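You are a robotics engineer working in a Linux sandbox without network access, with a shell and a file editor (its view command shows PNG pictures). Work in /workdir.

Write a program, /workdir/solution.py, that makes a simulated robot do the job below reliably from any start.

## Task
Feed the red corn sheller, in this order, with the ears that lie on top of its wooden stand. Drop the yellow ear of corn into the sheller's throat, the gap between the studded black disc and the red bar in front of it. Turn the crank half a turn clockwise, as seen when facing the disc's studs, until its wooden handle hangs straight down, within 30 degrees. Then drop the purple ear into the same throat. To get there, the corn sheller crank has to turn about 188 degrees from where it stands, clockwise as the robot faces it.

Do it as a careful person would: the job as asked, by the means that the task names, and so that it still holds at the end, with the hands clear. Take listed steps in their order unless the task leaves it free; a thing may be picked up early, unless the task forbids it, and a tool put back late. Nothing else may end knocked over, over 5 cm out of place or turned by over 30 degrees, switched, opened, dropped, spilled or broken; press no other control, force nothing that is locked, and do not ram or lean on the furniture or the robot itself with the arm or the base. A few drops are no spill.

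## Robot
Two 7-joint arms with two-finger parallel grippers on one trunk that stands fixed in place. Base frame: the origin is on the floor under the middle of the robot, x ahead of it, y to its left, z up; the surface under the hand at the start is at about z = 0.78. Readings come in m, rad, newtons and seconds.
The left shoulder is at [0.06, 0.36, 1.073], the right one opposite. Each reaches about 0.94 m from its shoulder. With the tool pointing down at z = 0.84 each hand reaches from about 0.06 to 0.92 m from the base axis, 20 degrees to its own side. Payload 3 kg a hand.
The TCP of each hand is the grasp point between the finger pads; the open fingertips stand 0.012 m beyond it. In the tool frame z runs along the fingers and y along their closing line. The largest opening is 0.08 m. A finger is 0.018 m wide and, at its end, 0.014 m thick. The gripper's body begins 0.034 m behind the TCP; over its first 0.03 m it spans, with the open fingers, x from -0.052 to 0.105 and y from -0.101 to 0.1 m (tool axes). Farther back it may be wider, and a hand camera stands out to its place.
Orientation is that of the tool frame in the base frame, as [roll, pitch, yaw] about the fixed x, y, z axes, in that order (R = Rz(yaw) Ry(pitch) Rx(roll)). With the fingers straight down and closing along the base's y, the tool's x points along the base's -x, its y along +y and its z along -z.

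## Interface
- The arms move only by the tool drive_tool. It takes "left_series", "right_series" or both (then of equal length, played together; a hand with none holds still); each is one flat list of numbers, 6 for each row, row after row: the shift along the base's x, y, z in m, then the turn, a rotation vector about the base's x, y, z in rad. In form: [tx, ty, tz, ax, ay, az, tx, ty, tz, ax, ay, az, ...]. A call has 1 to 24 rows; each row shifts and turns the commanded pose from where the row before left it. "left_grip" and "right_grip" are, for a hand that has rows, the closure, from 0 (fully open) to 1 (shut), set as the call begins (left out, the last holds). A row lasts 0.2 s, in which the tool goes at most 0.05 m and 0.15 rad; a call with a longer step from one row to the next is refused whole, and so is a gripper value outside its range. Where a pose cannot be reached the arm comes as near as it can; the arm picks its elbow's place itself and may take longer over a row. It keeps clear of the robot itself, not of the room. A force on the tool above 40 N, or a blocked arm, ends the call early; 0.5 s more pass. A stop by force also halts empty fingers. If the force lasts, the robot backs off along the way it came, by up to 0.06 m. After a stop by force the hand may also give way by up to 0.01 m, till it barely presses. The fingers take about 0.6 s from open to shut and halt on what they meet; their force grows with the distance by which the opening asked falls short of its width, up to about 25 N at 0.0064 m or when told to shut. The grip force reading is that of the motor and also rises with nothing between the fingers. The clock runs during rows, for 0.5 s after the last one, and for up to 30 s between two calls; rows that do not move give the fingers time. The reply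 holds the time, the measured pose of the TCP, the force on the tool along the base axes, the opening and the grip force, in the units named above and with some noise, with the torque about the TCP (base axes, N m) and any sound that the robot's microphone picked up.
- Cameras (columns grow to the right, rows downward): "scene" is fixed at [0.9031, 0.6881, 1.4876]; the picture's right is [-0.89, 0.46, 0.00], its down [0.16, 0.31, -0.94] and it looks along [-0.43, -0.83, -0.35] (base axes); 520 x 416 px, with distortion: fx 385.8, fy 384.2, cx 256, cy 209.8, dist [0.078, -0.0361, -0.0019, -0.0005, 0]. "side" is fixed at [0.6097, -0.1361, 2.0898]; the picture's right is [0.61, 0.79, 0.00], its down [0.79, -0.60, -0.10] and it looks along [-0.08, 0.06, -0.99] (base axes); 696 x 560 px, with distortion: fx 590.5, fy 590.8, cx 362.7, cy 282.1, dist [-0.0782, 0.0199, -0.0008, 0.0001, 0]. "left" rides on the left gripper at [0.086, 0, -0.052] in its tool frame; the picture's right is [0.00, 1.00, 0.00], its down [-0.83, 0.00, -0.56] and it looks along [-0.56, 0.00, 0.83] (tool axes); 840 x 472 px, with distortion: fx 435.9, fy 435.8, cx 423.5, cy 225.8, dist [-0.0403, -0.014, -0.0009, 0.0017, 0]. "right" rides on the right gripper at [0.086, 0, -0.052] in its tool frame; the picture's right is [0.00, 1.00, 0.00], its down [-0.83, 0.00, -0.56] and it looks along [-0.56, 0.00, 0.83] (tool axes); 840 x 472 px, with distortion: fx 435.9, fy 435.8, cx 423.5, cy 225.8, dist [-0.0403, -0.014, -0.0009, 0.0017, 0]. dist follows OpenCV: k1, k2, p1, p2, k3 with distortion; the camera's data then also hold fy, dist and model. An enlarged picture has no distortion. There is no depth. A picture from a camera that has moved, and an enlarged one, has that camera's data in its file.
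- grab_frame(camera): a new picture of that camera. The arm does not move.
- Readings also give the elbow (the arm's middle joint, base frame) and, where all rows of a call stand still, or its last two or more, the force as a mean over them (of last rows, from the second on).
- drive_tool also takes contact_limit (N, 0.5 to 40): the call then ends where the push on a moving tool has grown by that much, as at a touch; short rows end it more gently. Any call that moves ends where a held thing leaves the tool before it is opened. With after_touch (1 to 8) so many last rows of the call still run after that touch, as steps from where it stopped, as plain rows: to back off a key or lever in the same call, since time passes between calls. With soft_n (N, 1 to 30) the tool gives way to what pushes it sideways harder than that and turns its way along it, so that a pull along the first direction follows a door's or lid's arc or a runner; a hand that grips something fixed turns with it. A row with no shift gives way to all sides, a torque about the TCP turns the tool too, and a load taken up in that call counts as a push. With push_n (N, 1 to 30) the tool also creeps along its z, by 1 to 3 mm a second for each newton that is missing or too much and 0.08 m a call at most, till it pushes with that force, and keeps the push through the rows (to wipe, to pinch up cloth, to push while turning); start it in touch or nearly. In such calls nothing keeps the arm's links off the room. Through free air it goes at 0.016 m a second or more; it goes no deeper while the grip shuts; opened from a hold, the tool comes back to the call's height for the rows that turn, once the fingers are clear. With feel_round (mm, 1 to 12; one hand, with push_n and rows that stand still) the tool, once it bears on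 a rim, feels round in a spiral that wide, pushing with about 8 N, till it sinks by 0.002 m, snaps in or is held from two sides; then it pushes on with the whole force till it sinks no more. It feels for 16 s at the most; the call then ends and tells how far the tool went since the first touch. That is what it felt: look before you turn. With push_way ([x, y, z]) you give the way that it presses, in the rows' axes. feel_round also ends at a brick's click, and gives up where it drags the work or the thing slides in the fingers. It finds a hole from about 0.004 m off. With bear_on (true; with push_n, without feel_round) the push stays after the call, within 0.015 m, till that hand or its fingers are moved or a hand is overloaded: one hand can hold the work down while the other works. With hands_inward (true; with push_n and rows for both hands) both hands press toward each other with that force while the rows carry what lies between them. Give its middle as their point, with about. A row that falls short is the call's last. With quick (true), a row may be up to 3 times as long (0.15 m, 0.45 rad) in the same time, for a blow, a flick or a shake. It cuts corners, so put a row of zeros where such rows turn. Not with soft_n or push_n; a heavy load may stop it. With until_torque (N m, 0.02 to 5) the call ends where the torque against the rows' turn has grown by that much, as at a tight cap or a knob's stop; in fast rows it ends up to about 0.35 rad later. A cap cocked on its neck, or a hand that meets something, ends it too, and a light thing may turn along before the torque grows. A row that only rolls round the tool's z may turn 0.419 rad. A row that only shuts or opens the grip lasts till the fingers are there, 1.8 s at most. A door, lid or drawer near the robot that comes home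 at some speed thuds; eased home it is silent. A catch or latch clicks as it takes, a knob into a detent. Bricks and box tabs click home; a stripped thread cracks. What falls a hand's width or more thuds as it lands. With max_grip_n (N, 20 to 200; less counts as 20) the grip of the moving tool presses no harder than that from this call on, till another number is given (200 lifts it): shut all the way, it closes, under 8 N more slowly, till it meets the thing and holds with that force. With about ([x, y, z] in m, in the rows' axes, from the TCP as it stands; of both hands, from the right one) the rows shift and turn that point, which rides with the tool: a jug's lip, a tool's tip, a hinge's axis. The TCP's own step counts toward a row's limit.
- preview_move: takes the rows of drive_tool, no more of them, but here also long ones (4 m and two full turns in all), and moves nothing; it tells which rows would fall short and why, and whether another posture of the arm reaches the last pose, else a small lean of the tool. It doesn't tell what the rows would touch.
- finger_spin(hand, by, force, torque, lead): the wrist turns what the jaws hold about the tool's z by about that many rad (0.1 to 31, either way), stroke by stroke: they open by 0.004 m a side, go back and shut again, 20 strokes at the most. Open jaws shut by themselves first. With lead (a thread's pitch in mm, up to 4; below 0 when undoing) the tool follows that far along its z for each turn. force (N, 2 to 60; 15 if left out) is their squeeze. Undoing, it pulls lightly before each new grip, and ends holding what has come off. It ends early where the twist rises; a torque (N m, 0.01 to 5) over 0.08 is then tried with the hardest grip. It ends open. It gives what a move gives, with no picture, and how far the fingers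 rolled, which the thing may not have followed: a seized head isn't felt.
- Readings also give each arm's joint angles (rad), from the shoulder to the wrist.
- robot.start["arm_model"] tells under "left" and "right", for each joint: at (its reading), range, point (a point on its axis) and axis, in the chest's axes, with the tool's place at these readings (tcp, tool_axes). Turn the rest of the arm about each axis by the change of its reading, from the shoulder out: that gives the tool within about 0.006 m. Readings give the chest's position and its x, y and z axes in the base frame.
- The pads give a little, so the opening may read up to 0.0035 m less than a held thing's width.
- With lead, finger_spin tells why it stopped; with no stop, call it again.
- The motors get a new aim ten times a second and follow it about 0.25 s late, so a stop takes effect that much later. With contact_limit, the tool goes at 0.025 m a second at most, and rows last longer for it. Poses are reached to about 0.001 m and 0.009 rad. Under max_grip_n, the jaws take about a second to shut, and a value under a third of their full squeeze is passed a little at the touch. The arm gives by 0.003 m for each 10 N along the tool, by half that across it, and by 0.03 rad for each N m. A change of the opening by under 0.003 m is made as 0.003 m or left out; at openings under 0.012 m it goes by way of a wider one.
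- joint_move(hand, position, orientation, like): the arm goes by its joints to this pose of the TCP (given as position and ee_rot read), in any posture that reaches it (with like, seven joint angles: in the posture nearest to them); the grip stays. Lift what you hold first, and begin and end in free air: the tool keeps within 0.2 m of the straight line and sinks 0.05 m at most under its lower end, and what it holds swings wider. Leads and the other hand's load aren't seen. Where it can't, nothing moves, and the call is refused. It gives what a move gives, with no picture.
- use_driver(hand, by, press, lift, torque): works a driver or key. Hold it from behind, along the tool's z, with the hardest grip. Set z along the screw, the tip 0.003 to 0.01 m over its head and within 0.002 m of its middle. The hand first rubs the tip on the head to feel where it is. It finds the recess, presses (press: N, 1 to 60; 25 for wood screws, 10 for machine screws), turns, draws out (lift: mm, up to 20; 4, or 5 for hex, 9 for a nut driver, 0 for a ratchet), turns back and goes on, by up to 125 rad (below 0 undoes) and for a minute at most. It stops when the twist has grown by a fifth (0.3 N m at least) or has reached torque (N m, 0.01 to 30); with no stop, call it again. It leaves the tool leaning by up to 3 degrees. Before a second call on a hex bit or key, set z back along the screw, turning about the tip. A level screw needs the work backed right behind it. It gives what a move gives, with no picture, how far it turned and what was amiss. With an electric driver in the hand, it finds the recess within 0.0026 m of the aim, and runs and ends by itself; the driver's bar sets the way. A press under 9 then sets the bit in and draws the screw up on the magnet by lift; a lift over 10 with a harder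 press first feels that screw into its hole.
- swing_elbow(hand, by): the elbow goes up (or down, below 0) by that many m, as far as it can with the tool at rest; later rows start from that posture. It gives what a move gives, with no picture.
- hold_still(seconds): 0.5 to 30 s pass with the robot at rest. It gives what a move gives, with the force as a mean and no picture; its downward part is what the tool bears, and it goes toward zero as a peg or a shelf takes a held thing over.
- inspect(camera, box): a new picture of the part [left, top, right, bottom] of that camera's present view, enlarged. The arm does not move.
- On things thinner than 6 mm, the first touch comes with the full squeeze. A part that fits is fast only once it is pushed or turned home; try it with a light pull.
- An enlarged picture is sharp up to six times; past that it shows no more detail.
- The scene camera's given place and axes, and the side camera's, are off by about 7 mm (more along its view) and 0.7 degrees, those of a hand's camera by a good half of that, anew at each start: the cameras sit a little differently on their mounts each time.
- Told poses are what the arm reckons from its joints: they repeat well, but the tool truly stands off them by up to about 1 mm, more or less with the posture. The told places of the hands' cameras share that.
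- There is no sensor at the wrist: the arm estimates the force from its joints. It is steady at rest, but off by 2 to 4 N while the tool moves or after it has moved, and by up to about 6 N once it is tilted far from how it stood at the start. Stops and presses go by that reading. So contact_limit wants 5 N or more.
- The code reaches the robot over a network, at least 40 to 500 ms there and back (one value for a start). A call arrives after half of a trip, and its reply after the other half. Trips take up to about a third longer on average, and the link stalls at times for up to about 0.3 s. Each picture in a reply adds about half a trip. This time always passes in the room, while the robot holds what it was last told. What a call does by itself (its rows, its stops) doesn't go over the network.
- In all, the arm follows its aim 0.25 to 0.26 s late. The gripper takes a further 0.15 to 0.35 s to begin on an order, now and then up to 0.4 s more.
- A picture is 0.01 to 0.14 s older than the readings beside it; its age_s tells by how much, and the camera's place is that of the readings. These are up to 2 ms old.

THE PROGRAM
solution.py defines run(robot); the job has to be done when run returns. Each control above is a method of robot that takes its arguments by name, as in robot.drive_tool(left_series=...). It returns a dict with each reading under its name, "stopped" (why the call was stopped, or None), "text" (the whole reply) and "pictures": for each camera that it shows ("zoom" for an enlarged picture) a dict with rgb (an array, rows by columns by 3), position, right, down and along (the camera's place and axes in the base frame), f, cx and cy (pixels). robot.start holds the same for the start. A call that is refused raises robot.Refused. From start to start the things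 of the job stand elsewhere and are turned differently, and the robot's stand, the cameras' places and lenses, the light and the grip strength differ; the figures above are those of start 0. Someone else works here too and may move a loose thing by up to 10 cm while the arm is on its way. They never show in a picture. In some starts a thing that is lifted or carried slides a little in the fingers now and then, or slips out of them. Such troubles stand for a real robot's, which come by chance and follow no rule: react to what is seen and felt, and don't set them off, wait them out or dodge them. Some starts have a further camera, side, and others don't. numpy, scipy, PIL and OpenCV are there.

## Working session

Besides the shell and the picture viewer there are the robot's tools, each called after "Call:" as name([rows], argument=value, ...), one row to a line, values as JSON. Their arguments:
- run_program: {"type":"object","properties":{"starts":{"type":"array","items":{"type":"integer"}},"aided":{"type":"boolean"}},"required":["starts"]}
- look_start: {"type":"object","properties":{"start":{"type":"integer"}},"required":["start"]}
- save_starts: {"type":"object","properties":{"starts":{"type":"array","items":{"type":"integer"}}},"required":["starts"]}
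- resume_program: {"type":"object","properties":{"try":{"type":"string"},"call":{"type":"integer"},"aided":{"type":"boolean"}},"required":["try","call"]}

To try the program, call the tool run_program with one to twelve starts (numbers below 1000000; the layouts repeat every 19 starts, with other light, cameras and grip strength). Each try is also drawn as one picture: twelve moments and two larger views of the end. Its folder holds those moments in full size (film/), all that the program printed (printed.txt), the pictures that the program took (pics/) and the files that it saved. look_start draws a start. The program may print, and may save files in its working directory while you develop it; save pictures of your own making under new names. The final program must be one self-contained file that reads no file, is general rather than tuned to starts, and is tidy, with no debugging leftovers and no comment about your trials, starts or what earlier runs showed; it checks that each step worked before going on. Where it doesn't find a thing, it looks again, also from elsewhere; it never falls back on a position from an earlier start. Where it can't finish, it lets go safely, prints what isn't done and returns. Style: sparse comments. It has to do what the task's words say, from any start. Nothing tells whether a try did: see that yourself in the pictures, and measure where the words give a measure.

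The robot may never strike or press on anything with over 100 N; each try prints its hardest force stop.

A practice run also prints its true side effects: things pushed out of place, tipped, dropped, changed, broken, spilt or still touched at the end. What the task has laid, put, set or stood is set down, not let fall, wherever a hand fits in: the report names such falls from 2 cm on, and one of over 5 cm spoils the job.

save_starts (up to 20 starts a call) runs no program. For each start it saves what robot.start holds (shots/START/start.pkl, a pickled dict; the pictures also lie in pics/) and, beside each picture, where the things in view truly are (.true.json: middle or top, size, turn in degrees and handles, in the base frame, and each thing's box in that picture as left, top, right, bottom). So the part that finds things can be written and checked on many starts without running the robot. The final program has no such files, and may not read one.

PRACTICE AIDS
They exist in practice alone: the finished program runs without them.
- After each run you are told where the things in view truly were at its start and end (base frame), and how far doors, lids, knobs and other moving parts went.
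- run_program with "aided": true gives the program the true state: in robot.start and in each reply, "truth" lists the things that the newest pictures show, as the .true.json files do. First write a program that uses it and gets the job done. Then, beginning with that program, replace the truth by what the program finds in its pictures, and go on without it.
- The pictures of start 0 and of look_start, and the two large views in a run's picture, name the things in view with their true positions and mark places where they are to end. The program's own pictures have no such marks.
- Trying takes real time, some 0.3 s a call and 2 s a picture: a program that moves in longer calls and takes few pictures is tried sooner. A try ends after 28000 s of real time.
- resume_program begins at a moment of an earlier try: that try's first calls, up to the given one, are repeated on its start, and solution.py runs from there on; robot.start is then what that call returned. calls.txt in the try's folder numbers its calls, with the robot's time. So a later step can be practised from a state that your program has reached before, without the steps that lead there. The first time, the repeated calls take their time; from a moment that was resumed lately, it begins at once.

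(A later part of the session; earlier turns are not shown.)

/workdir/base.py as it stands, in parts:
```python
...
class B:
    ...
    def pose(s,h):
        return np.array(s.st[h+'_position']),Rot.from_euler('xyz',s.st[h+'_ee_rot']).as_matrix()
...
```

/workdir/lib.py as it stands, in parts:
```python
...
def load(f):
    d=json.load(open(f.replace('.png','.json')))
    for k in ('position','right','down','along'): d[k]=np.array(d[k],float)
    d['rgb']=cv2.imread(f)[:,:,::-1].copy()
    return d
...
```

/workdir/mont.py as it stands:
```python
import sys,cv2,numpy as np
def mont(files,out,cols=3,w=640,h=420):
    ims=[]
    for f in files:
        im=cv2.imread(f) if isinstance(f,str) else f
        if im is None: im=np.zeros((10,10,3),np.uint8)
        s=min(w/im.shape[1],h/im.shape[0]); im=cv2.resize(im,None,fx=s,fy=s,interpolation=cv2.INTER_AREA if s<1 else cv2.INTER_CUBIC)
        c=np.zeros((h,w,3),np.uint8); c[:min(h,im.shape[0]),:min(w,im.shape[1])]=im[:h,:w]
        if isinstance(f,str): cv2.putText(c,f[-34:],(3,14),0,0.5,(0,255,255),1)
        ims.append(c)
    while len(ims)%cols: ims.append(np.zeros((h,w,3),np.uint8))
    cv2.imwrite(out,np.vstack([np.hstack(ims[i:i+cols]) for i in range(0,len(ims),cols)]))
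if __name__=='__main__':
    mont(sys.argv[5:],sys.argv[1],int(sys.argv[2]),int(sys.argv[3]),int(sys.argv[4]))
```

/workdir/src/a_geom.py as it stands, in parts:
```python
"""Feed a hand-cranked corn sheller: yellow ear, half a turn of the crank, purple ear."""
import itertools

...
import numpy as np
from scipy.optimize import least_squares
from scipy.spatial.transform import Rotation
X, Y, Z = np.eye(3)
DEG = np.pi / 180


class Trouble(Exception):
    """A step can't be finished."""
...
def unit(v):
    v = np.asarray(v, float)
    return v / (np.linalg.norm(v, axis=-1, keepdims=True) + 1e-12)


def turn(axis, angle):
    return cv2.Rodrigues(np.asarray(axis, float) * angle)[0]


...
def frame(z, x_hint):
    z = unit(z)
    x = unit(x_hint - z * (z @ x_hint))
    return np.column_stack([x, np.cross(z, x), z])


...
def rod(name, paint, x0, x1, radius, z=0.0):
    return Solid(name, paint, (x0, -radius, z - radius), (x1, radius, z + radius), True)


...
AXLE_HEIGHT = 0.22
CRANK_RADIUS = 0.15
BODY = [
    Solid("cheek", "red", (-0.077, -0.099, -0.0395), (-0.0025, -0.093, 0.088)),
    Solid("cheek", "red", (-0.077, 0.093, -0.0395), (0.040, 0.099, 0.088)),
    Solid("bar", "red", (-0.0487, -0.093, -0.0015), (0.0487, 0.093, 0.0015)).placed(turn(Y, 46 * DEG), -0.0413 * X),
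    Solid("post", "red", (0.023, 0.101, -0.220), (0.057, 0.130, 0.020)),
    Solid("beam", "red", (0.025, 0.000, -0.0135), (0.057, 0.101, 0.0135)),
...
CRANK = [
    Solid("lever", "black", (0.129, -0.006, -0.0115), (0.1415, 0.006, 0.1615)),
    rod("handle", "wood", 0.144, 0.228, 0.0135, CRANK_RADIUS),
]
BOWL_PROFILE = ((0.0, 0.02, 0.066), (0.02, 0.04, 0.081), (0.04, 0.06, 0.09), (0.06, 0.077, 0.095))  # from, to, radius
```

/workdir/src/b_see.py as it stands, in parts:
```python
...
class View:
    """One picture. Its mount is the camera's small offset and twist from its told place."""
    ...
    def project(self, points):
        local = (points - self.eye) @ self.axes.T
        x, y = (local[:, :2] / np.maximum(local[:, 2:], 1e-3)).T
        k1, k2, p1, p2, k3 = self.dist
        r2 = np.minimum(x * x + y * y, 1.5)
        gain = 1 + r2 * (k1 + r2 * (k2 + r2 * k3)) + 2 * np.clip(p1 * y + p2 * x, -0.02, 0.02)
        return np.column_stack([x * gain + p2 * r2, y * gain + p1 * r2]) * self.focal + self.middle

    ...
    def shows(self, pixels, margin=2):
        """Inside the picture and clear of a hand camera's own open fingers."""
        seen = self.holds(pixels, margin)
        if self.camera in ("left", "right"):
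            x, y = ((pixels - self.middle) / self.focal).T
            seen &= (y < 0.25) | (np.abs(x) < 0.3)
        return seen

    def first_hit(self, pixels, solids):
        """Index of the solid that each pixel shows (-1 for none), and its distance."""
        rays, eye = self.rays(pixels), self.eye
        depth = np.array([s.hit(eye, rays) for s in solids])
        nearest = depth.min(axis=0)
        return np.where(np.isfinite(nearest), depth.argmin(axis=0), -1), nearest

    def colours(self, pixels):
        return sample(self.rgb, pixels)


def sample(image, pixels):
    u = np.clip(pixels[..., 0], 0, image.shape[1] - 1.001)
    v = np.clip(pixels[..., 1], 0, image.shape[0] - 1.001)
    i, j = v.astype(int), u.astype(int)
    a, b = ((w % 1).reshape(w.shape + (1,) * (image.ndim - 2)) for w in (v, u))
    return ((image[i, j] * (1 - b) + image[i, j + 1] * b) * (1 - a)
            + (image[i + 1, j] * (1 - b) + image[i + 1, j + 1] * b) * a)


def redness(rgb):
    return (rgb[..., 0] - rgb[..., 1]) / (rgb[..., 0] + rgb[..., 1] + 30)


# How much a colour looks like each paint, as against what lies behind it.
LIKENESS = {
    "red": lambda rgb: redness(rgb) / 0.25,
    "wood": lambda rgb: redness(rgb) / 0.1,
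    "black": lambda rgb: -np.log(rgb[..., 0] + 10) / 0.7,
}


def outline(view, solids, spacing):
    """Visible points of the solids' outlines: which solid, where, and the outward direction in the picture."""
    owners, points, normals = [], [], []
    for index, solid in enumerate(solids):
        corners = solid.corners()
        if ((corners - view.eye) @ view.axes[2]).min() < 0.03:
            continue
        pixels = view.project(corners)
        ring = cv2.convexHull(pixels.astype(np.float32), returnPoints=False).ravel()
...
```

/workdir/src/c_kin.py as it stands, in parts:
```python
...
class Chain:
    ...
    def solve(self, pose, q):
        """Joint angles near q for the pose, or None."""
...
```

View /workdir/v/z.png

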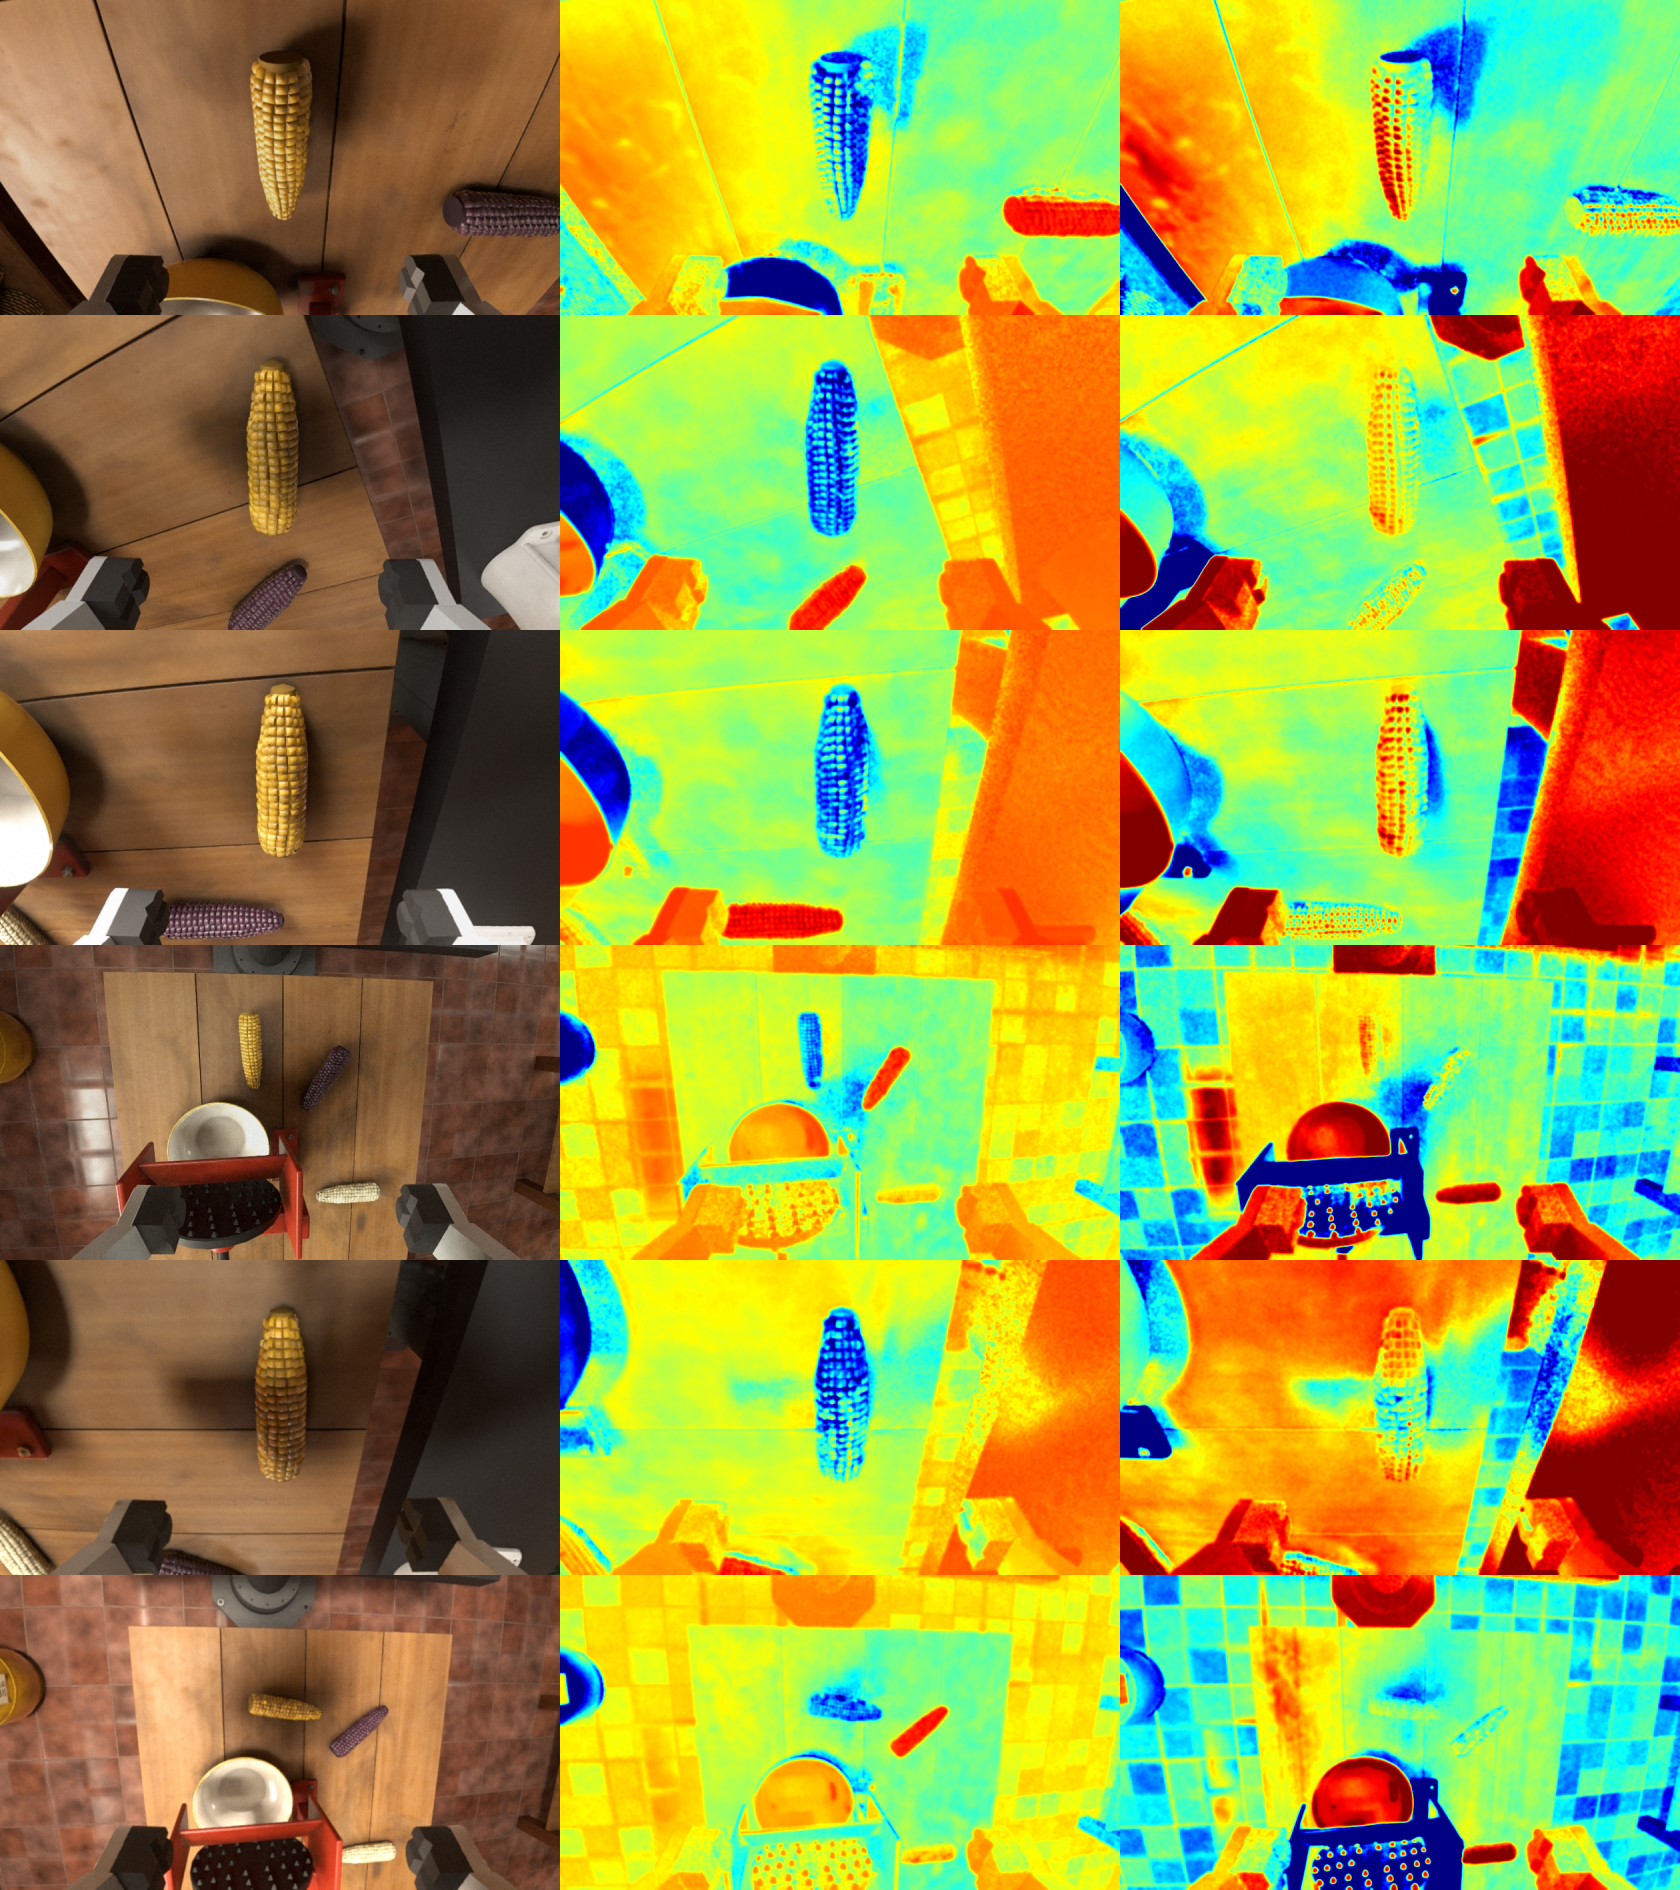

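```bash
cd /workdir; cat >> src/a_geom.py <<'E'
EAR_RADIUS = 0.02
EAR_PROFILE = np.array([(-0.075, 0.015), (-0.069, 0.019), (-0.05, 0.0203), (-0.02, 0.0203), (0.01, 0.0193),
                        (0.035, 0.017), (0.055, 0.0142), (0.07, 0.011), (0.075, 0.007)])  # butt to tip: place, radius


class Ear:
    """An ear of corn; its axis points to the tip."""

    name = "ear"

    def __init__(self, paint, centre, axis):
        self.paint, self.centre, self.axis = paint, np.array(centre, float), unit(axis)

    def placed(self, rotation, shift=0.0):
        return Ear(self.paint, rotation @ self.centre + shift, rotation @ self.axis)

    def relative_to(self, pose):
        return self.placed(pose[1].T, -pose[1].T @ pose[0])

    def corners(self):
        across = frame(self.axis, np.eye(3)[np.abs(self.axis).argmin()]).T
        angles = np.arange(20)[:, None] * np.pi / 10
        ring = np.cos(angles) * across[0] + np.sin(angles) * across[1]
        return np.vstack([self.centre + s * self.axis + r * ring for s, r in EAR_PROFILE])

    def spheres(self):
        places = np.linspace(-0.058, 0.062, 9)
        return np.column_stack([self.centre + places[:, None] * self.axis, np.interp(places, *EAR_PROFILE.T)])

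    def distance(self, points):
        spheres = self.spheres()
        return (np.linalg.norm(points[:, None] - spheres[:, :3], axis=2) - spheres[:, 3]).min(axis=1)


class Sheller:
    def __init__(self, origin, yaw, crank=0.0):
        self.origin, self.yaw, self.crank = np.array(origin, float), yaw, crank
        self.axes = turn(Z, yaw)
        self.table = self.origin[2] - AXLE_HEIGHT

    def point(self, *local):
        return self.axes @ local + self.origin

    def body(self):
        return [s.placed(self.axes, self.origin) for s in BODY]

    def crank_parts(self, angle=None):
        return [s.placed(self.axes @ turn(X, self.crank if angle is None else angle), self.origin) for s in CRANK]

    def solids(self):
        return self.body() + self.crank_parts()

    def in_throat(self, ear):
        x, y, z = (ear.centre - self.origin) @ self.axes
        return -0.066 < x < 0.005 and abs(y) < 0.08 and -0.02 < z < 0.07


def bowl_solids(foot):
    return [rod("bowl", "yellow", *ring).placed(turn(Y, -np.pi / 2), foot) for ring in BOWL_PROFILE]
E
python3 - <<'E'
s=open('/workdir/src/b_see.py').read()
s=s[:s.index('    def first_hit')]+'''    def first_hit(self, pixels, solids):
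        """Index of the solid that each pixel shows (-1 for none), and its distance."""
        if len(pixels) == 0 or not solids:
            return np.full(len(pixels), -1), np.full(len(pixels), np.inf)
        rays, eye = self.rays(pixels), self.eye
        depth = np.array([s.hit(eye, rays) for s in solids])
        nearest = depth.min(axis=0)
        return np.where(np.isfinite(nearest), depth.argmin(axis=0), -1), nearest

    def votes(self, paint, points, solids=()):
        """From -1 to 1, whether each point has that paint; 0 where it is hidden."""
        pixels = self.project(points)
        seen = self.shows(pixels)
        seen[seen] = self.first_hit(pixels[seen], solids)[1] > np.linalg.norm(points[seen] - self.eye, axis=1)
        return np.where(seen, 2 * sample(self.paints[paint], pixels) - 1, 0), seen

    @functools.cached_property
    def paints(self):
        """From 0 to 1 for each pixel and paint, by colour ratios taken against the stand's wood."""
        r, g, b = np.log(cv2.GaussianBlur(self.rgb, (0, 0), 1.3) + 4).transpose(2, 0, 1)
        blue, green, light = b - g + 0.52, g - r + 0.39, r - 5.0
        wood = (np.abs(blue) < 0.2) & (np.abs(green) < 0.15) & (light > -0.7)
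        if wood.mean() > 0.05:
            blue, green, light = (c - np.median(c[wood]) for c in (blue, green, light))
        hue = 1.4 * green - blue  # nearly the same in sun and shade

        def all_of(*margins):
            return np.clip(0.5 + np.min(margins, axis=0) / 0.14, 0, 1)

        return {
            "yellow": all_of(hue - 0.27, 0.15 - blue),
            "purple": all_of(blue - 0.42, -hue - 0.22, green + 0.35),
            "white": all_of(blue - 0.1, green - 0.13, light + 0.55),
            "black": all_of(green - 0.1, -light - 0.45),
            "wood": all_of(-hue - 0.16, green + 0.5, 0.2 - blue, light + 1.0),
            "red": all_of(-green - 0.42, -hue - 0.55),
        }


def sample(image, pixels):
    u = np.clip(pixels[..., 0], 0, image.shape[1] - 1.001)
    v = np.clip(pixels[..., 1], 0, image.shape[0] - 1.001)
    i, j = v.astype(int), u.astype(int)
    a, b = ((w % 1).reshape(w.shape + (1,) * (image.ndim - 2)) for w in (v, u))
    return ((image[i, j] * (1 - b) + image[i, j + 1] * b) * (1 - a)
            + (image[i + 1, j] * (1 - b) + image[i + 1, j + 1] * b) * a)


def outline(view, thing, spacing):
    """Points on a convex thing's outline, and the outward direction of each in the picture."""
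    corners = thing.corners()
    corners = corners[(corners - view.eye) @ view.axes[2] > 0.01]
    if len(corners) < 4:
        return np.zeros((0, 3)), np.zeros((0, 2))
    pixels = view.project(corners)
    ring = cv2.convexHull(pixels.astype(np.float32), returnPoints=False).ravel()
    after = np.roll(ring, -1)
    sides = pixels[after] - pixels[ring]
    ends = np.concatenate([[0], np.cumsum(np.linalg.norm(sides, axis=1))])
    place = np.interp(np.arange(spacing / 2, ends[-1] - 1e-6, spacing), ends, np.arange(len(ends)))
    k, part = place.astype(int), (place % 1)[:, None]
    return corners[ring[k]] * (1 - part) + corners[after[k]] * part, unit(sides[k, ::-1] * (1, -1))


def across(view, points, normals, edges):
    return ((view.project(points) - edges) * normals).sum(axis=1)


def robust_step(misfit, values, expected, spread, scale):
    """A reweighted Gauss-Newton step on pixel misfits, with a prior on the values."""
    now = misfit(values)
    jac = np.column_stack([(misfit(values + d) - now) / 1e-5 for d in 1e-5 * np.eye(len(values))])
    weighted = jac.T / (1 + (now / scale) ** 2) / 9
    return values - np.linalg.solve(weighted @ jac + np.diag(spread ** -2.0),
                                    weighted @ now + (values - expected) / spread ** 2)


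class Plan:
    """A level grid over the robot's reach, on which shapes are matched to what the pictures show."""

    def __init__(self, cell):
        self.cell = cell
        self.x, self.y = np.meshgrid(np.arange(0.1, 1.15, cell), np.arange(-0.65, 0.65, cell), indexing="ij")

    def votes(self, views, paint, z, solids=()):
        points = np.column_stack([self.x.ravel(), self.y.ravel(), np.full(self.x.size, z)])
        votes, seen = np.sum([v.votes(paint, points, solids) for v in views], axis=0)
        return (votes / np.maximum(seen, 1)).reshape(self.x.shape), seen.reshape(self.x.shape)

    def patch(self, radius):
        n = int(radius / self.cell)
        return np.mgrid[-n:n + 1, -n:n + 1] * self.cell

    def peak(self, scores):
        at = np.unravel_index(scores.argmax(), scores.shape)
        return float(scores[at]), self.x[at], self.y[at]


def correlate(image, shape):
    return cv2.filter2D(image.astype(np.float32), -1, shape.astype(np.float32), borderType=cv2.BORDER_CONSTANT)


# ---------------------------------------------------------------- finding the sheller

def search_sheller(views):
    """The sheller's rough place and heading, from where all the pictures show red; or None."""
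    plan = Plan(0.008)
    levels = np.arange(-0.21, 0.09, 0.024)
    maps = [plan.votes(views, "red", TABLE_GUESS + AXLE_HEIGHT + z) for z in levels]
    maps = [np.where(seen >= 2, votes * seen / len(views), -0.3) for votes, seen in maps]
    u, v = plan.patch(0.19)
    found = []
    for yaw in np.arange(-180, 180, 7.5) * DEG:
        red = [s for s in Sheller(np.zeros(3), yaw).body() if s.paint == "red"]
        total, size = 0, 0
        for z, votes in zip(levels, maps):
            points = np.column_stack([u.ravel(), v.ravel(), np.full(u.size, z)])
            gap = np.min([s.distance(points) for s in red], axis=0).reshape(u.shape)
            inside, around = gap < 0.004, (gap > 0.012) & (gap < 0.035)
            total = total + correlate(votes, inside - 0.4 * around * inside.sum() / around.sum())
            size += inside.sum()
        found.append(plan.peak(total / size) + (yaw,))
    score, x, y, yaw = max(found)
    return Sheller((x, y, TABLE_GUESS + AXLE_HEIGHT), yaw) if score > 0.1 else None


def search_crank(views, sheller):
    """The crank's rough angle, from its black lever and wooden handle; or None."""
    angles = np.arange(-90, 270, 1.0) * DEG
    spots = {"black": [(0.135, 0, z) for z in np.linspace(0.03, 0.135, 10)],
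             "wood": [(x, y, CRANK_RADIUS) for x in np.linspace(0.155, 0.22, 5) for y in (-0.007, 0.007)]}
    score = 0
    for paint, local in spots.items():
        points = np.vstack([np.array(local) @ (sheller.axes @ turn(X, a)).T for a in angles]) + sheller.origin
        for view in views:
            votes, seen = view.votes(paint, points, sheller.body())
            score = score + (votes + 0.5 * seen).reshape(len(angles), -1).mean(axis=1)
    score = gaussian_filter1d(score / (2 * len(views)), 1.0, mode="wrap")
    return angles[score.argmax()] if score.max() > 0.25 else None


def likeness(paint, rgb):
    """Falls by about 1 from a part with this paint to what lies behind it."""
    if paint == "black":
        return -np.log(rgb[..., 0] + 10) / 0.7
    return (rgb[..., 0] - rgb[..., 1]) / (rgb[..., 0] + rgb[..., 1] + 30) / (0.25 if paint == "red" else 0.1)


def part_edges(view, index, solids, reach):
    """Visible outline points of one part, each with the likeliest edge within reach (pixels) of it."""
    paint = solids[index].paint
    points, normals = outline(view, solids[index], 7)
    pixels = view.project(points)
    inner, _ = view.first_hit(pixels - 2.5 * normals, solids)
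    outer, depth = view.first_hit(pixels + 2.5 * normals, solids)
    keep = view.shows(pixels, 6) & (inner == index) & (np.array([s.paint for s in solids] + [""])[outer] != paint)
    keep &= depth > np.linalg.norm(points - view.eye, axis=1) - 0.003
    points, normals, pixels = points[keep], normals[keep], pixels[keep]

    steps = np.arange(-reach - 3, reach + 4)
    strip = sample(view.rgb, pixels[:, None] + steps[:, None] * normals[:, None])
    like = likeness(paint, strip)
    contrast = np.clip(like[:, :-4] - like[:, 4:], 0, 1)
    slope = np.linalg.norm(strip[:, 3:-1] - strip[:, 1:-3], axis=2)
    row, best = np.arange(len(points)), (contrast * np.sqrt(slope))[:, 1:-1].argmax(axis=1) + 1
    before, peak, after = (slope[row, best + k] for k in (-1, 0, 1))
    shift = steps[best + 2] + np.clip((after - before) / np.maximum(4 * peak - 2 * before - 2 * after, 1e-3), -1, 1)
    found = (contrast[row, best] > 0.35) & (peak > 10)
    return points[found], normals[found], (pixels + shift[:, None] * normals)[found], len(points)


def fit_sheller(views, sheller, mounts, reaches, with_crank=True, others=()):
    """Fits the sheller to the pictures' edges and, with it, corrects the cameras' mounts in place.

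    Returns the sheller and the share of its outline that lies on an edge."""
    def apply(values):
        for k, mount in enumerate(mounts.values()):
            mount[:] = values[5 + 6 * k:11 + 6 * k]
        return Sheller(values[:3], *values[3:5])

    def misfit(values):
        parts = apply(values).solids()
        axes, centres = np.array([s.axes for s in parts]), np.array([s.centre for s in parts])
        return np.concatenate([across(view, np.einsum("nij,nj->ni", axes[k], local) + centres[k], normals, edges)
                               for view, k, local, normals, edges in pairs])

    values = np.concatenate([sheller.origin, [sheller.yaw, sheller.crank], *mounts.values()])
    spread = np.concatenate([[0.05, 0.05, 0.006, 0.3, 0.3]] + [
        np.repeat((0.003, 0.005) if camera in SIDES else (0.006, 0.01), 3) for camera in mounts])
    for reach in reaches:
        parts = apply(values).solids()[:None if with_crank else len(BODY)]
        pairs, sought = [], 0
        for view in views:
            rows = []
            for k, part in enumerate(parts):
                points, normals, edges, count = part_edges(view, k, parts + list(others), reach)
                rows.append((np.full(len(points), k), (points - part.centre) @ part.axes, normals, edges))
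                sought += count
            pairs.append((view, *map(np.concatenate, zip(*rows))))
        expected = np.concatenate([values[:5], np.zeros(6 * len(mounts))])
        expected[2] = TABLE_GUESS + AXLE_HEIGHT
        for scale in (reach / 2, reach / 4):
            values = robust_step(misfit, values, expected, spread, scale)
    share = (np.abs(misfit(values)) < 2).sum() / max(sought, 1)
    return apply(values), share


def search_bowl(views, sheller):
    """The foot of the kernel bowl, from its white inside; or None."""
    plan = Plan(0.003)
    _, rim, radius = BOWL_PROFILE[-1]
    votes, _ = plan.votes(views, "white", sheller.table + rim, sheller.solids())
    out = np.hypot(*plan.patch(radius + 0.025)) - radius + 0.002
    inside, around = (out < 0) & (out > -0.03), (out > 0) & (out < 0.02)
    scores = correlate(votes, inside / inside.sum() - around / around.sum())
    scores[np.hypot(plan.x - sheller.origin[0], plan.y - sheller.origin[1]) > 0.25] = -1
    score, x, y = plan.peak(scores)
    return np.array([x, y, sheller.table]) if score > 0.4 else None


# ---------------------------------------------------------------- finding the ears

def ear_outline(view, ear, solids, margin):
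    """The part of an ear's outline that can be told from what is round it."""
    points, normals = outline(view, ear, 5)
    pixels = view.project(points)
    outer, depth = view.first_hit(pixels + margin * normals, solids)
    keep = view.shows(pixels) & (depth > np.linalg.norm(points - view.eye, axis=1) - 0.015)
    keep &= np.array([s.paint for s in solids] + [""])[outer] != ear.paint
    return points[keep], normals[keep]


def fit_ear(views, ear, solids, spread, axes=np.eye(3), expected=None):
    """Fits an ear to the border of its colour. spread: how far it may be shifted and turned about these axes."""
    expected = expected or ear

    def moved(points, values):
        return (points - ear.centre) @ turn(axes @ values[3:], 1).T + ear.centre + axes @ values[:3]

    def misfit(values):
        return np.concatenate([across(v, moved(p, values), n, e) / size for v, p, n, e, size in pairs])

    for reach in (14, 12, 9, 6, 4, 3, 3):  # mm
        pairs = []
        for view in views:
            size = view.focal[0] * 0.001 / np.linalg.norm(ear.centre - view.eye)
            points, normals = ear_outline(view, ear, solids, 2 + 2 * size)
            steps = np.linspace(-1, 1, 41) * (reach * size + 2)
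            spots = view.project(points)[:, None] + steps[:, None] * normals[:, None]
            border = np.cumsum(sample(view.paints[ear.paint], spots) - 0.5, axis=1).argmax(axis=1)
            edges = spots[np.arange(len(points)), border] + (steps[1] - steps[0]) / 2 * normals
            pairs.append((view, points, normals, edges, max(size, 1)))
        prior = np.concatenate([(expected.centre - ear.centre) @ axes, np.cross(ear.axis, expected.axis) @ axes])
        values = robust_step(misfit, np.zeros(6), prior, np.array(spread), reach / 2)
        centre, tip = moved(np.array([ear.centre, ear.centre + ear.axis]), values)
        ear = Ear(ear.paint, centre, tip - centre)
    return ear


def ear_match(views, ear, solids):
    """How well the ear's shape covers its colour (0 to 1), and the share of it that the best picture shows."""
    common = either = shown = 0
    for view in views:
        distance = np.linalg.norm(ear.centre - view.eye)
        if (ear.centre - view.eye) @ view.axes[2] < 0.03:
            continue
        hull = cv2.convexHull(view.project(ear.corners()).astype(np.float32))[:, 0]
        pad = 0.012 * view.focal[0] / distance
        low, high = np.maximum(hull.min(axis=0) - pad, -300), np.minimum(hull.max(axis=0) + pad, view.width + 300)
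        if (high <= low).any():
            continue
        cell = (high - low).max() / 90
        inside = np.zeros((91, 91), np.uint8)
        cv2.fillConvexPoly(inside, np.round(16 * (hull - low) / cell).astype(np.int32), 1, shift=4)
        rows, columns = np.nonzero(cv2.distanceTransform(1 - inside, cv2.DIST_L2, 3) * cell < pad)
        inside, pixels = inside[rows, columns], np.column_stack([columns, rows]) * cell + low
        hit, depth = view.first_hit(pixels, solids)
        seen = view.shows(pixels) & (depth > distance - 0.02)
        seen &= np.array([s.paint for s in solids] + [""])[hit] != ear.paint
        colour = sample(view.paints[ear.paint], pixels[seen])
        common += (colour * inside[seen]).sum()
        either += np.maximum(colour, inside[seen]).sum()
        shown = max(shown, inside[seen].sum() / max(inside.sum(), 1))
    return common / max(either, 1), shown


LYING = (0.03, 0.03, 0.0005, 0.003, 0.003, 0.5)
FREE = (0.03, 0.03, 0.03, 0.4, 0.4, 0.4)


def search_ear(views, paint, z, solids, spread=LYING):
    """The ear of this colour that lies at about the height z; or None."""
    plan = Plan(0.004)
    votes, _ = plan.votes(views, paint, z, solids)
    u, v = plan.patch(0.1)
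    headings = np.arange(0, 180, 10) * DEG
    scores = []
    for a in headings:
        out = np.maximum(np.abs(u * np.cos(a) + v * np.sin(a)) - 0.073, np.abs(v * np.cos(a) - u * np.sin(a)) - 0.018)
        inside, around = out < 0, (out > 0.006) & (out < 0.02)
        scores.append(correlate(votes, inside / inside.sum() - 0.8 * around / around.sum()))
    heading, scores = headings[np.argmax(scores, axis=0)], np.max(scores, axis=0)
    best, best_match = None, 0.6
    for _ in range(3):
        score, x, y = plan.peak(scores)
        if score < 0.6:
            break
        axis = turn(Z, heading.flat[scores.argmax()]) @ X
        scores[np.hypot(plan.x - x, plan.y - y) < 0.06] = -1
        for way in (axis, -axis):
            ear = fit_ear(views, Ear(paint, (x, y, z), way), solids, spread)
            match, shown = ear_match(views, ear, solids)
            match -= 0.15 * (1 - shown)
            if shown > 0.45 and match > best_match:
                best, best_match = ear, match
    return best
'''
s=s.replace('self.camera in ("left", "right")','self.camera in SIDES')
open('/workdir/src/b_see.py','w').write(s)
s=open('/workdir/src/a_geom.py').read()
s=s.replace('import itertools','import functools\nimport itertools').replace('from scipy.optimize import least_squares','from scipy.ndimage import gaussian_filter1d').replace('DEG = np.pi / 180\n','DEG = np.pi / 180\nSIDES = ("left", "right")\nTABLE_GUESS = 0.78\n')
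open('/workdir/src/a_geom.py','w').write(s)
E
cat > h.py <<'E'
for _f in ('a_geom','b_see','c_kin'): exec(compile(open(f'src/{_f}.py').read(),_f,'exec'))
import pickle,sys,glob,time,json
from mont import mont
np.set_printoptions(precision=4,suppress=True,linewidth=200)
def piv_of(tr): return np.array([t for t in tr if 'pivot' in t][0]['pivot'])
def ears_of(tr): return [Ear(c,t['centre'],turn(Z,t['yaw']*DEG)@X) for c,t in zip(('yellow','purple','white'),[t for t in tr if 'ear' in t['name']])]
def drawit(v,things):
    im=v.rgb[:,:,::-1].astype(np.uint8).copy()
    for t in things:
        if t is None: continue
        for p in v.project(outline(v,t,5)[0]):
            if np.abs(p).max()<5000: cv2.circle(im,tuple(np.round(p).astype(int)),1,(0,255,0),-1)
    return im
E
cat > t6.py <<'E'
from h import *
MM=pickle.load(open('mounts.pkl','rb'))
for f,M0 in zip(sorted(glob.glob('runs/005_*/data.pkl')),MM):
    D=pickle.load(open(f,'rb')); piv=piv_of(D[0]['truth']); E=ears_of(D[0]['truth'])
    M={k:np.zeros(6) for k in ('left','right','scene')}
    D=[d for d in D if d['cam'] in M]; V=[View(d['cam'],d,M[d['cam']]) for d in D]
    t=time.time(); sh=search_sheller(V[:3]); print(f,'coarse',sh.origin-piv,sh.yaw,round(time.time()-t,2))
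    sh,q=fit_sheller(V[:3],sh,M,(12,8,5,3),False); print('  start',sh.origin-piv,round(sh.yaw,4),q)
    W=V[:3]+[v for v,d in zip(V[:-2],D) if d['tag'] in('sheller','table')]
    sh,q=fit_sheller(W,sh,M,(8,5),False)
    sh.crank=search_crank(W,sh); b=search_bowl(W,sh); print('  crank',sh.crank/DEG,'bowl',b-piv-[-0.015,-0.005,-0.22])
    sh,q=fit_sheller(W,sh,M,(5,3,3),True,bowl_solids(b)); print('  all',sh.origin-piv,round(sh.yaw,4),sh.crank/DEG,q,round(time.time()-t,2))
    sol=sh.solids()+bowl_solids(b)
    for v,d in zip(V,D):
        if d['tag'] in('table','yellow','purple'):
            o=[]
            for e in E[:2]+[Ear('white',piv+[0.154,0.28,-0.201],-Y)]:
                r=search_ear([v],e.paint,sh.table+0.019,sol)
                o.append('None' if r is None else '%s %.1f m%.2f s%.2f'%(np.round((r.centre-e.centre)*1000),np.arccos(min(1,r.axis@e.axis))/DEG,*ear_match([v],r,sol)))
            print('     ',d['tag'],d['cam'],' | '.join(o))
E
time python3 t6.py
```

```text
runs/005_start1/data.pkl coarse [ 0.004 -0.002  0.   ] 0.0 1.61
  start [ 0.0013 -0.0002  0.0005] -0.0055 0.779874213836478Traceback (most recent call last):
  File "/workdir/t6.py", line 11, in <module>
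    sh.crank=search_crank(W,sh); b=search_bowl(W,sh); print('  crank',sh.crank/DEG,'bowl',b-piv-[-0.015,-0.005,-0.22])
                                   ~~~~~~~~~~~^^^^^^
  File "b_see", line 265, in search_bowl
  File "a_geom", line 176, in solids
  File "a_geom", line 173, in crank_parts
  File "a_geom", line 28, in turn
TypeError: unsupported operand type(s) for *: 'float' and 'NoneType'

real	0m2.538s
user	0m2.555s
sys	0m0.102s
```

```bash
cd /workdir && ls . src runs && cat src/a_geom.py
```

```text
.:
base.py
e.py
h.py
kin.py
lib.py
mont.py
mounts.pkl
pics
runs
shots
solution.py
src
start0
summ.py
t1.py
t2.py
t3.py
t4.py
t5.py
t6.py
v

runs:
002_start12
002_start13
003_start12
004_start0
005_start1
005_start11
005_start14
005_start2
005_start3
005_start5
005_start7
005_start8

src:
a_geom.py
b_see.py
c_kin.py
"""Feed a hand-cranked corn sheller: yellow ear, half a turn of the crank, purple ear."""
import functools
import itertools

import cv2
import numpy as np
from scipy.ndimage import gaussian_filter1d
from scipy.spatial.transform import Rotation

X, Y, Z = np.eye(3)
DEG = np.pi / 180
SIDES = ("left", "right")
TABLE_GUESS = 0.78


class Trouble(Exception):
    """A step can't be finished."""


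# ---------------------------------------------------------------- geometry

def unit(v):
    v = np.asarray(v, float)
    return v / (np.linalg.norm(v, axis=-1, keepdims=True) + 1e-12)


def turn(axis, angle):
    return cv2.Rodrigues(np.asarray(axis, float) * angle)[0]


def turn_between(start, end):
    return Rotation.from_matrix(end @ start.T).as_rotvec()


def wrap(angle):
    return (angle + np.pi) % (2 * np.pi) - np.pi


def frame(z, x_hint):
    z = unit(z)
    x = unit(x_hint - z * (z @ x_hint))
    return np.column_stack([x, np.cross(z, x), z])


def line(start, end, step=0.035, angle=0.12):
    """Poses after start, up to and with end."""
    shift, spin = end[0] - start[0], turn_between(start[1], end[1])
    n = int(np.ceil(max(np.linalg.norm(shift) / step, np.linalg.norm(spin) / angle, 1)))
    return [(start[0] + shift * k / n, turn(spin, k / n) @ start[1]) for k in range(1, n + 1)]


def polyline(poses, **pace):
    return [p for a, b in zip(poses, poses[1:]) for p in line(a, b, **pace)]


class Solid:
    """A box, or a cylinder along its own x."""

    def __init__(self, name, paint, low, high, is_round=False):
        self.name, self.paint, self.is_round = name, paint, is_round
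        self.centre = np.add(high, low) / 2
        self.half = np.subtract(high, low) / 2
        self.axes = np.eye(3)

    def placed(self, rotation, shift=0.0):
        out = Solid(self.name, self.paint, -self.half, self.half, self.is_round)
        out.centre, out.axes = rotation @ self.centre + shift, rotation @ self.axes
        return out

    def corners(self):
        if self.is_round:
            ring = np.arange(32) * np.pi / 16
            local = [(x, np.cos(a), np.sin(a)) for x in (-1, 1) for a in ring]
        else:
            local = list(itertools.product((-1, 1), repeat=3))
        return (np.array(local) * self.half) @ self.axes.T + self.centre

    def distance(self, points):
        local = np.abs((points - self.centre) @ self.axes)
        if self.is_round:
            over = np.column_stack([local[:, 0], np.hypot(local[:, 1], local[:, 2])]) - self.half[:2]
        else:
            over = local - self.half
        return np.linalg.norm(np.maximum(over, 0), axis=1) + np.minimum(over.max(axis=1), 0)

    def hit(self, eye, rays):
        """How far along each ray the solid begins; inf for a miss."""
        o = (eye - self.centre) @ self.axes / self.half
        d = rays @ self.axes / self.half + 1e-12
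        near, far = (-np.sign(d) - o) / d, (np.sign(d) - o) / d
        if self.is_round:
            a, b = (d[:, 1:] ** 2).sum(axis=1), d[:, 1:] @ o[1:]
            square = b * b - a * (o[1:] @ o[1:] - 1)
            root = np.sign(square) * np.sqrt(np.abs(square))
            near[:, 1:], far[:, 1:] = ((-b - root) / a)[:, None], ((-b + root) / a)[:, None]
        near, far = near.max(axis=1), far.min(axis=1)
        return np.where((near < far) & (near > 0), near, np.inf)


def rod(name, paint, x0, x1, radius, z=0.0):
    return Solid(name, paint, (x0, -radius, z - radius), (x1, radius, z + radius), True)


# ---------------------------------------------------------------- the things

# The sheller's frame: origin in the middle of the disc's studded face, x along the shaft
# toward the crank, z up. The crank's angle is 0 with the handle up and grows clockwise.
AXLE_HEIGHT = 0.22
CRANK_RADIUS = 0.15
BODY = [
    Solid("cheek", "red", (-0.077, -0.099, -0.0395), (-0.0025, -0.093, 0.088)),
    Solid("cheek", "red", (-0.077, 0.093, -0.0395), (0.040, 0.099, 0.088)),
    Solid("bar", "red", (-0.0487, -0.093, -0.0015), (0.0487, 0.093, 0.0015)).placed(turn(Y, 46 * DEG), -0.0413 * X),
    Solid("post", "red", (0.023, 0.101, -0.220), (0.057, 0.130, 0.020)),
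    Solid("beam", "red", (0.025, 0.000, -0.0135), (0.057, 0.101, 0.0135)),
    Solid("foot", "red", (-0.029, 0.100, -0.220), (0.090, 0.159, -0.210)),
    rod("bearing", "red", 0.017, 0.074, 0.020),
    rod("disc", "black", 0.0, 0.014, 0.0857),
    rod("shaft", "black", 0.074, 0.1425, 0.0086),
]
CRANK = [
    Solid("lever", "black", (0.129, -0.006, -0.0115), (0.1415, 0.006, 0.1615)),
    rod("handle", "wood", 0.144, 0.228, 0.0135, CRANK_RADIUS),
]
BOWL_PROFILE = ((0.0, 0.02, 0.066), (0.02, 0.04, 0.081), (0.04, 0.06, 0.09), (0.06, 0.077, 0.095))  # from, to, radius
EAR_RADIUS = 0.02
EAR_PROFILE = np.array([(-0.075, 0.015), (-0.069, 0.019), (-0.05, 0.0203), (-0.02, 0.0203), (0.01, 0.0193),
                        (0.035, 0.017), (0.055, 0.0142), (0.07, 0.011), (0.075, 0.007)])  # butt to tip: place, radius


class Ear:
    """An ear of corn; its axis points to the tip."""

    name = "ear"

    def __init__(self, paint, centre, axis):
        self.paint, self.centre, self.axis = paint, np.array(centre, float), unit(axis)

    def placed(self, rotation, shift=0.0):
        return Ear(self.paint, rotation @ self.centre + shift, rotation @ self.axis)

    def relative_to(self, pose):
        return self.placed(pose[1].T, -pose[1].T @ pose[0])

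    def corners(self):
        across = frame(self.axis, np.eye(3)[np.abs(self.axis).argmin()]).T
        angles = np.arange(20)[:, None] * np.pi / 10
        ring = np.cos(angles) * across[0] + np.sin(angles) * across[1]
        return np.vstack([self.centre + s * self.axis + r * ring for s, r in EAR_PROFILE])

    def spheres(self):
        places = np.linspace(-0.058, 0.062, 9)
        return np.column_stack([self.centre + places[:, None] * self.axis, np.interp(places, *EAR_PROFILE.T)])

    def distance(self, points):
        spheres = self.spheres()
        return (np.linalg.norm(points[:, None] - spheres[:, :3], axis=2) - spheres[:, 3]).min(axis=1)


class Sheller:
    def __init__(self, origin, yaw, crank=0.0):
        self.origin, self.yaw, self.crank = np.array(origin, float), yaw, crank
        self.axes = turn(Z, yaw)
        self.table = self.origin[2] - AXLE_HEIGHT

    def point(self, *local):
        return self.axes @ local + self.origin

    def body(self):
        return [s.placed(self.axes, self.origin) for s in BODY]

    def crank_parts(self, angle=None):
        return [s.placed(self.axes @ turn(X, self.crank if angle is None else angle), self.origin) for s in CRANK]

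    def solids(self):
        return self.body() + self.crank_parts()

    def in_throat(self, ear):
        x, y, z = (ear.centre - self.origin) @ self.axes
        return -0.066 < x < 0.005 and abs(y) < 0.08 and -0.02 < z < 0.07


def bowl_solids(foot):
    return [rod("bowl", "yellow", *ring).placed(turn(Y, -np.pi / 2), foot) for ring in BOWL_PROFILE]
```

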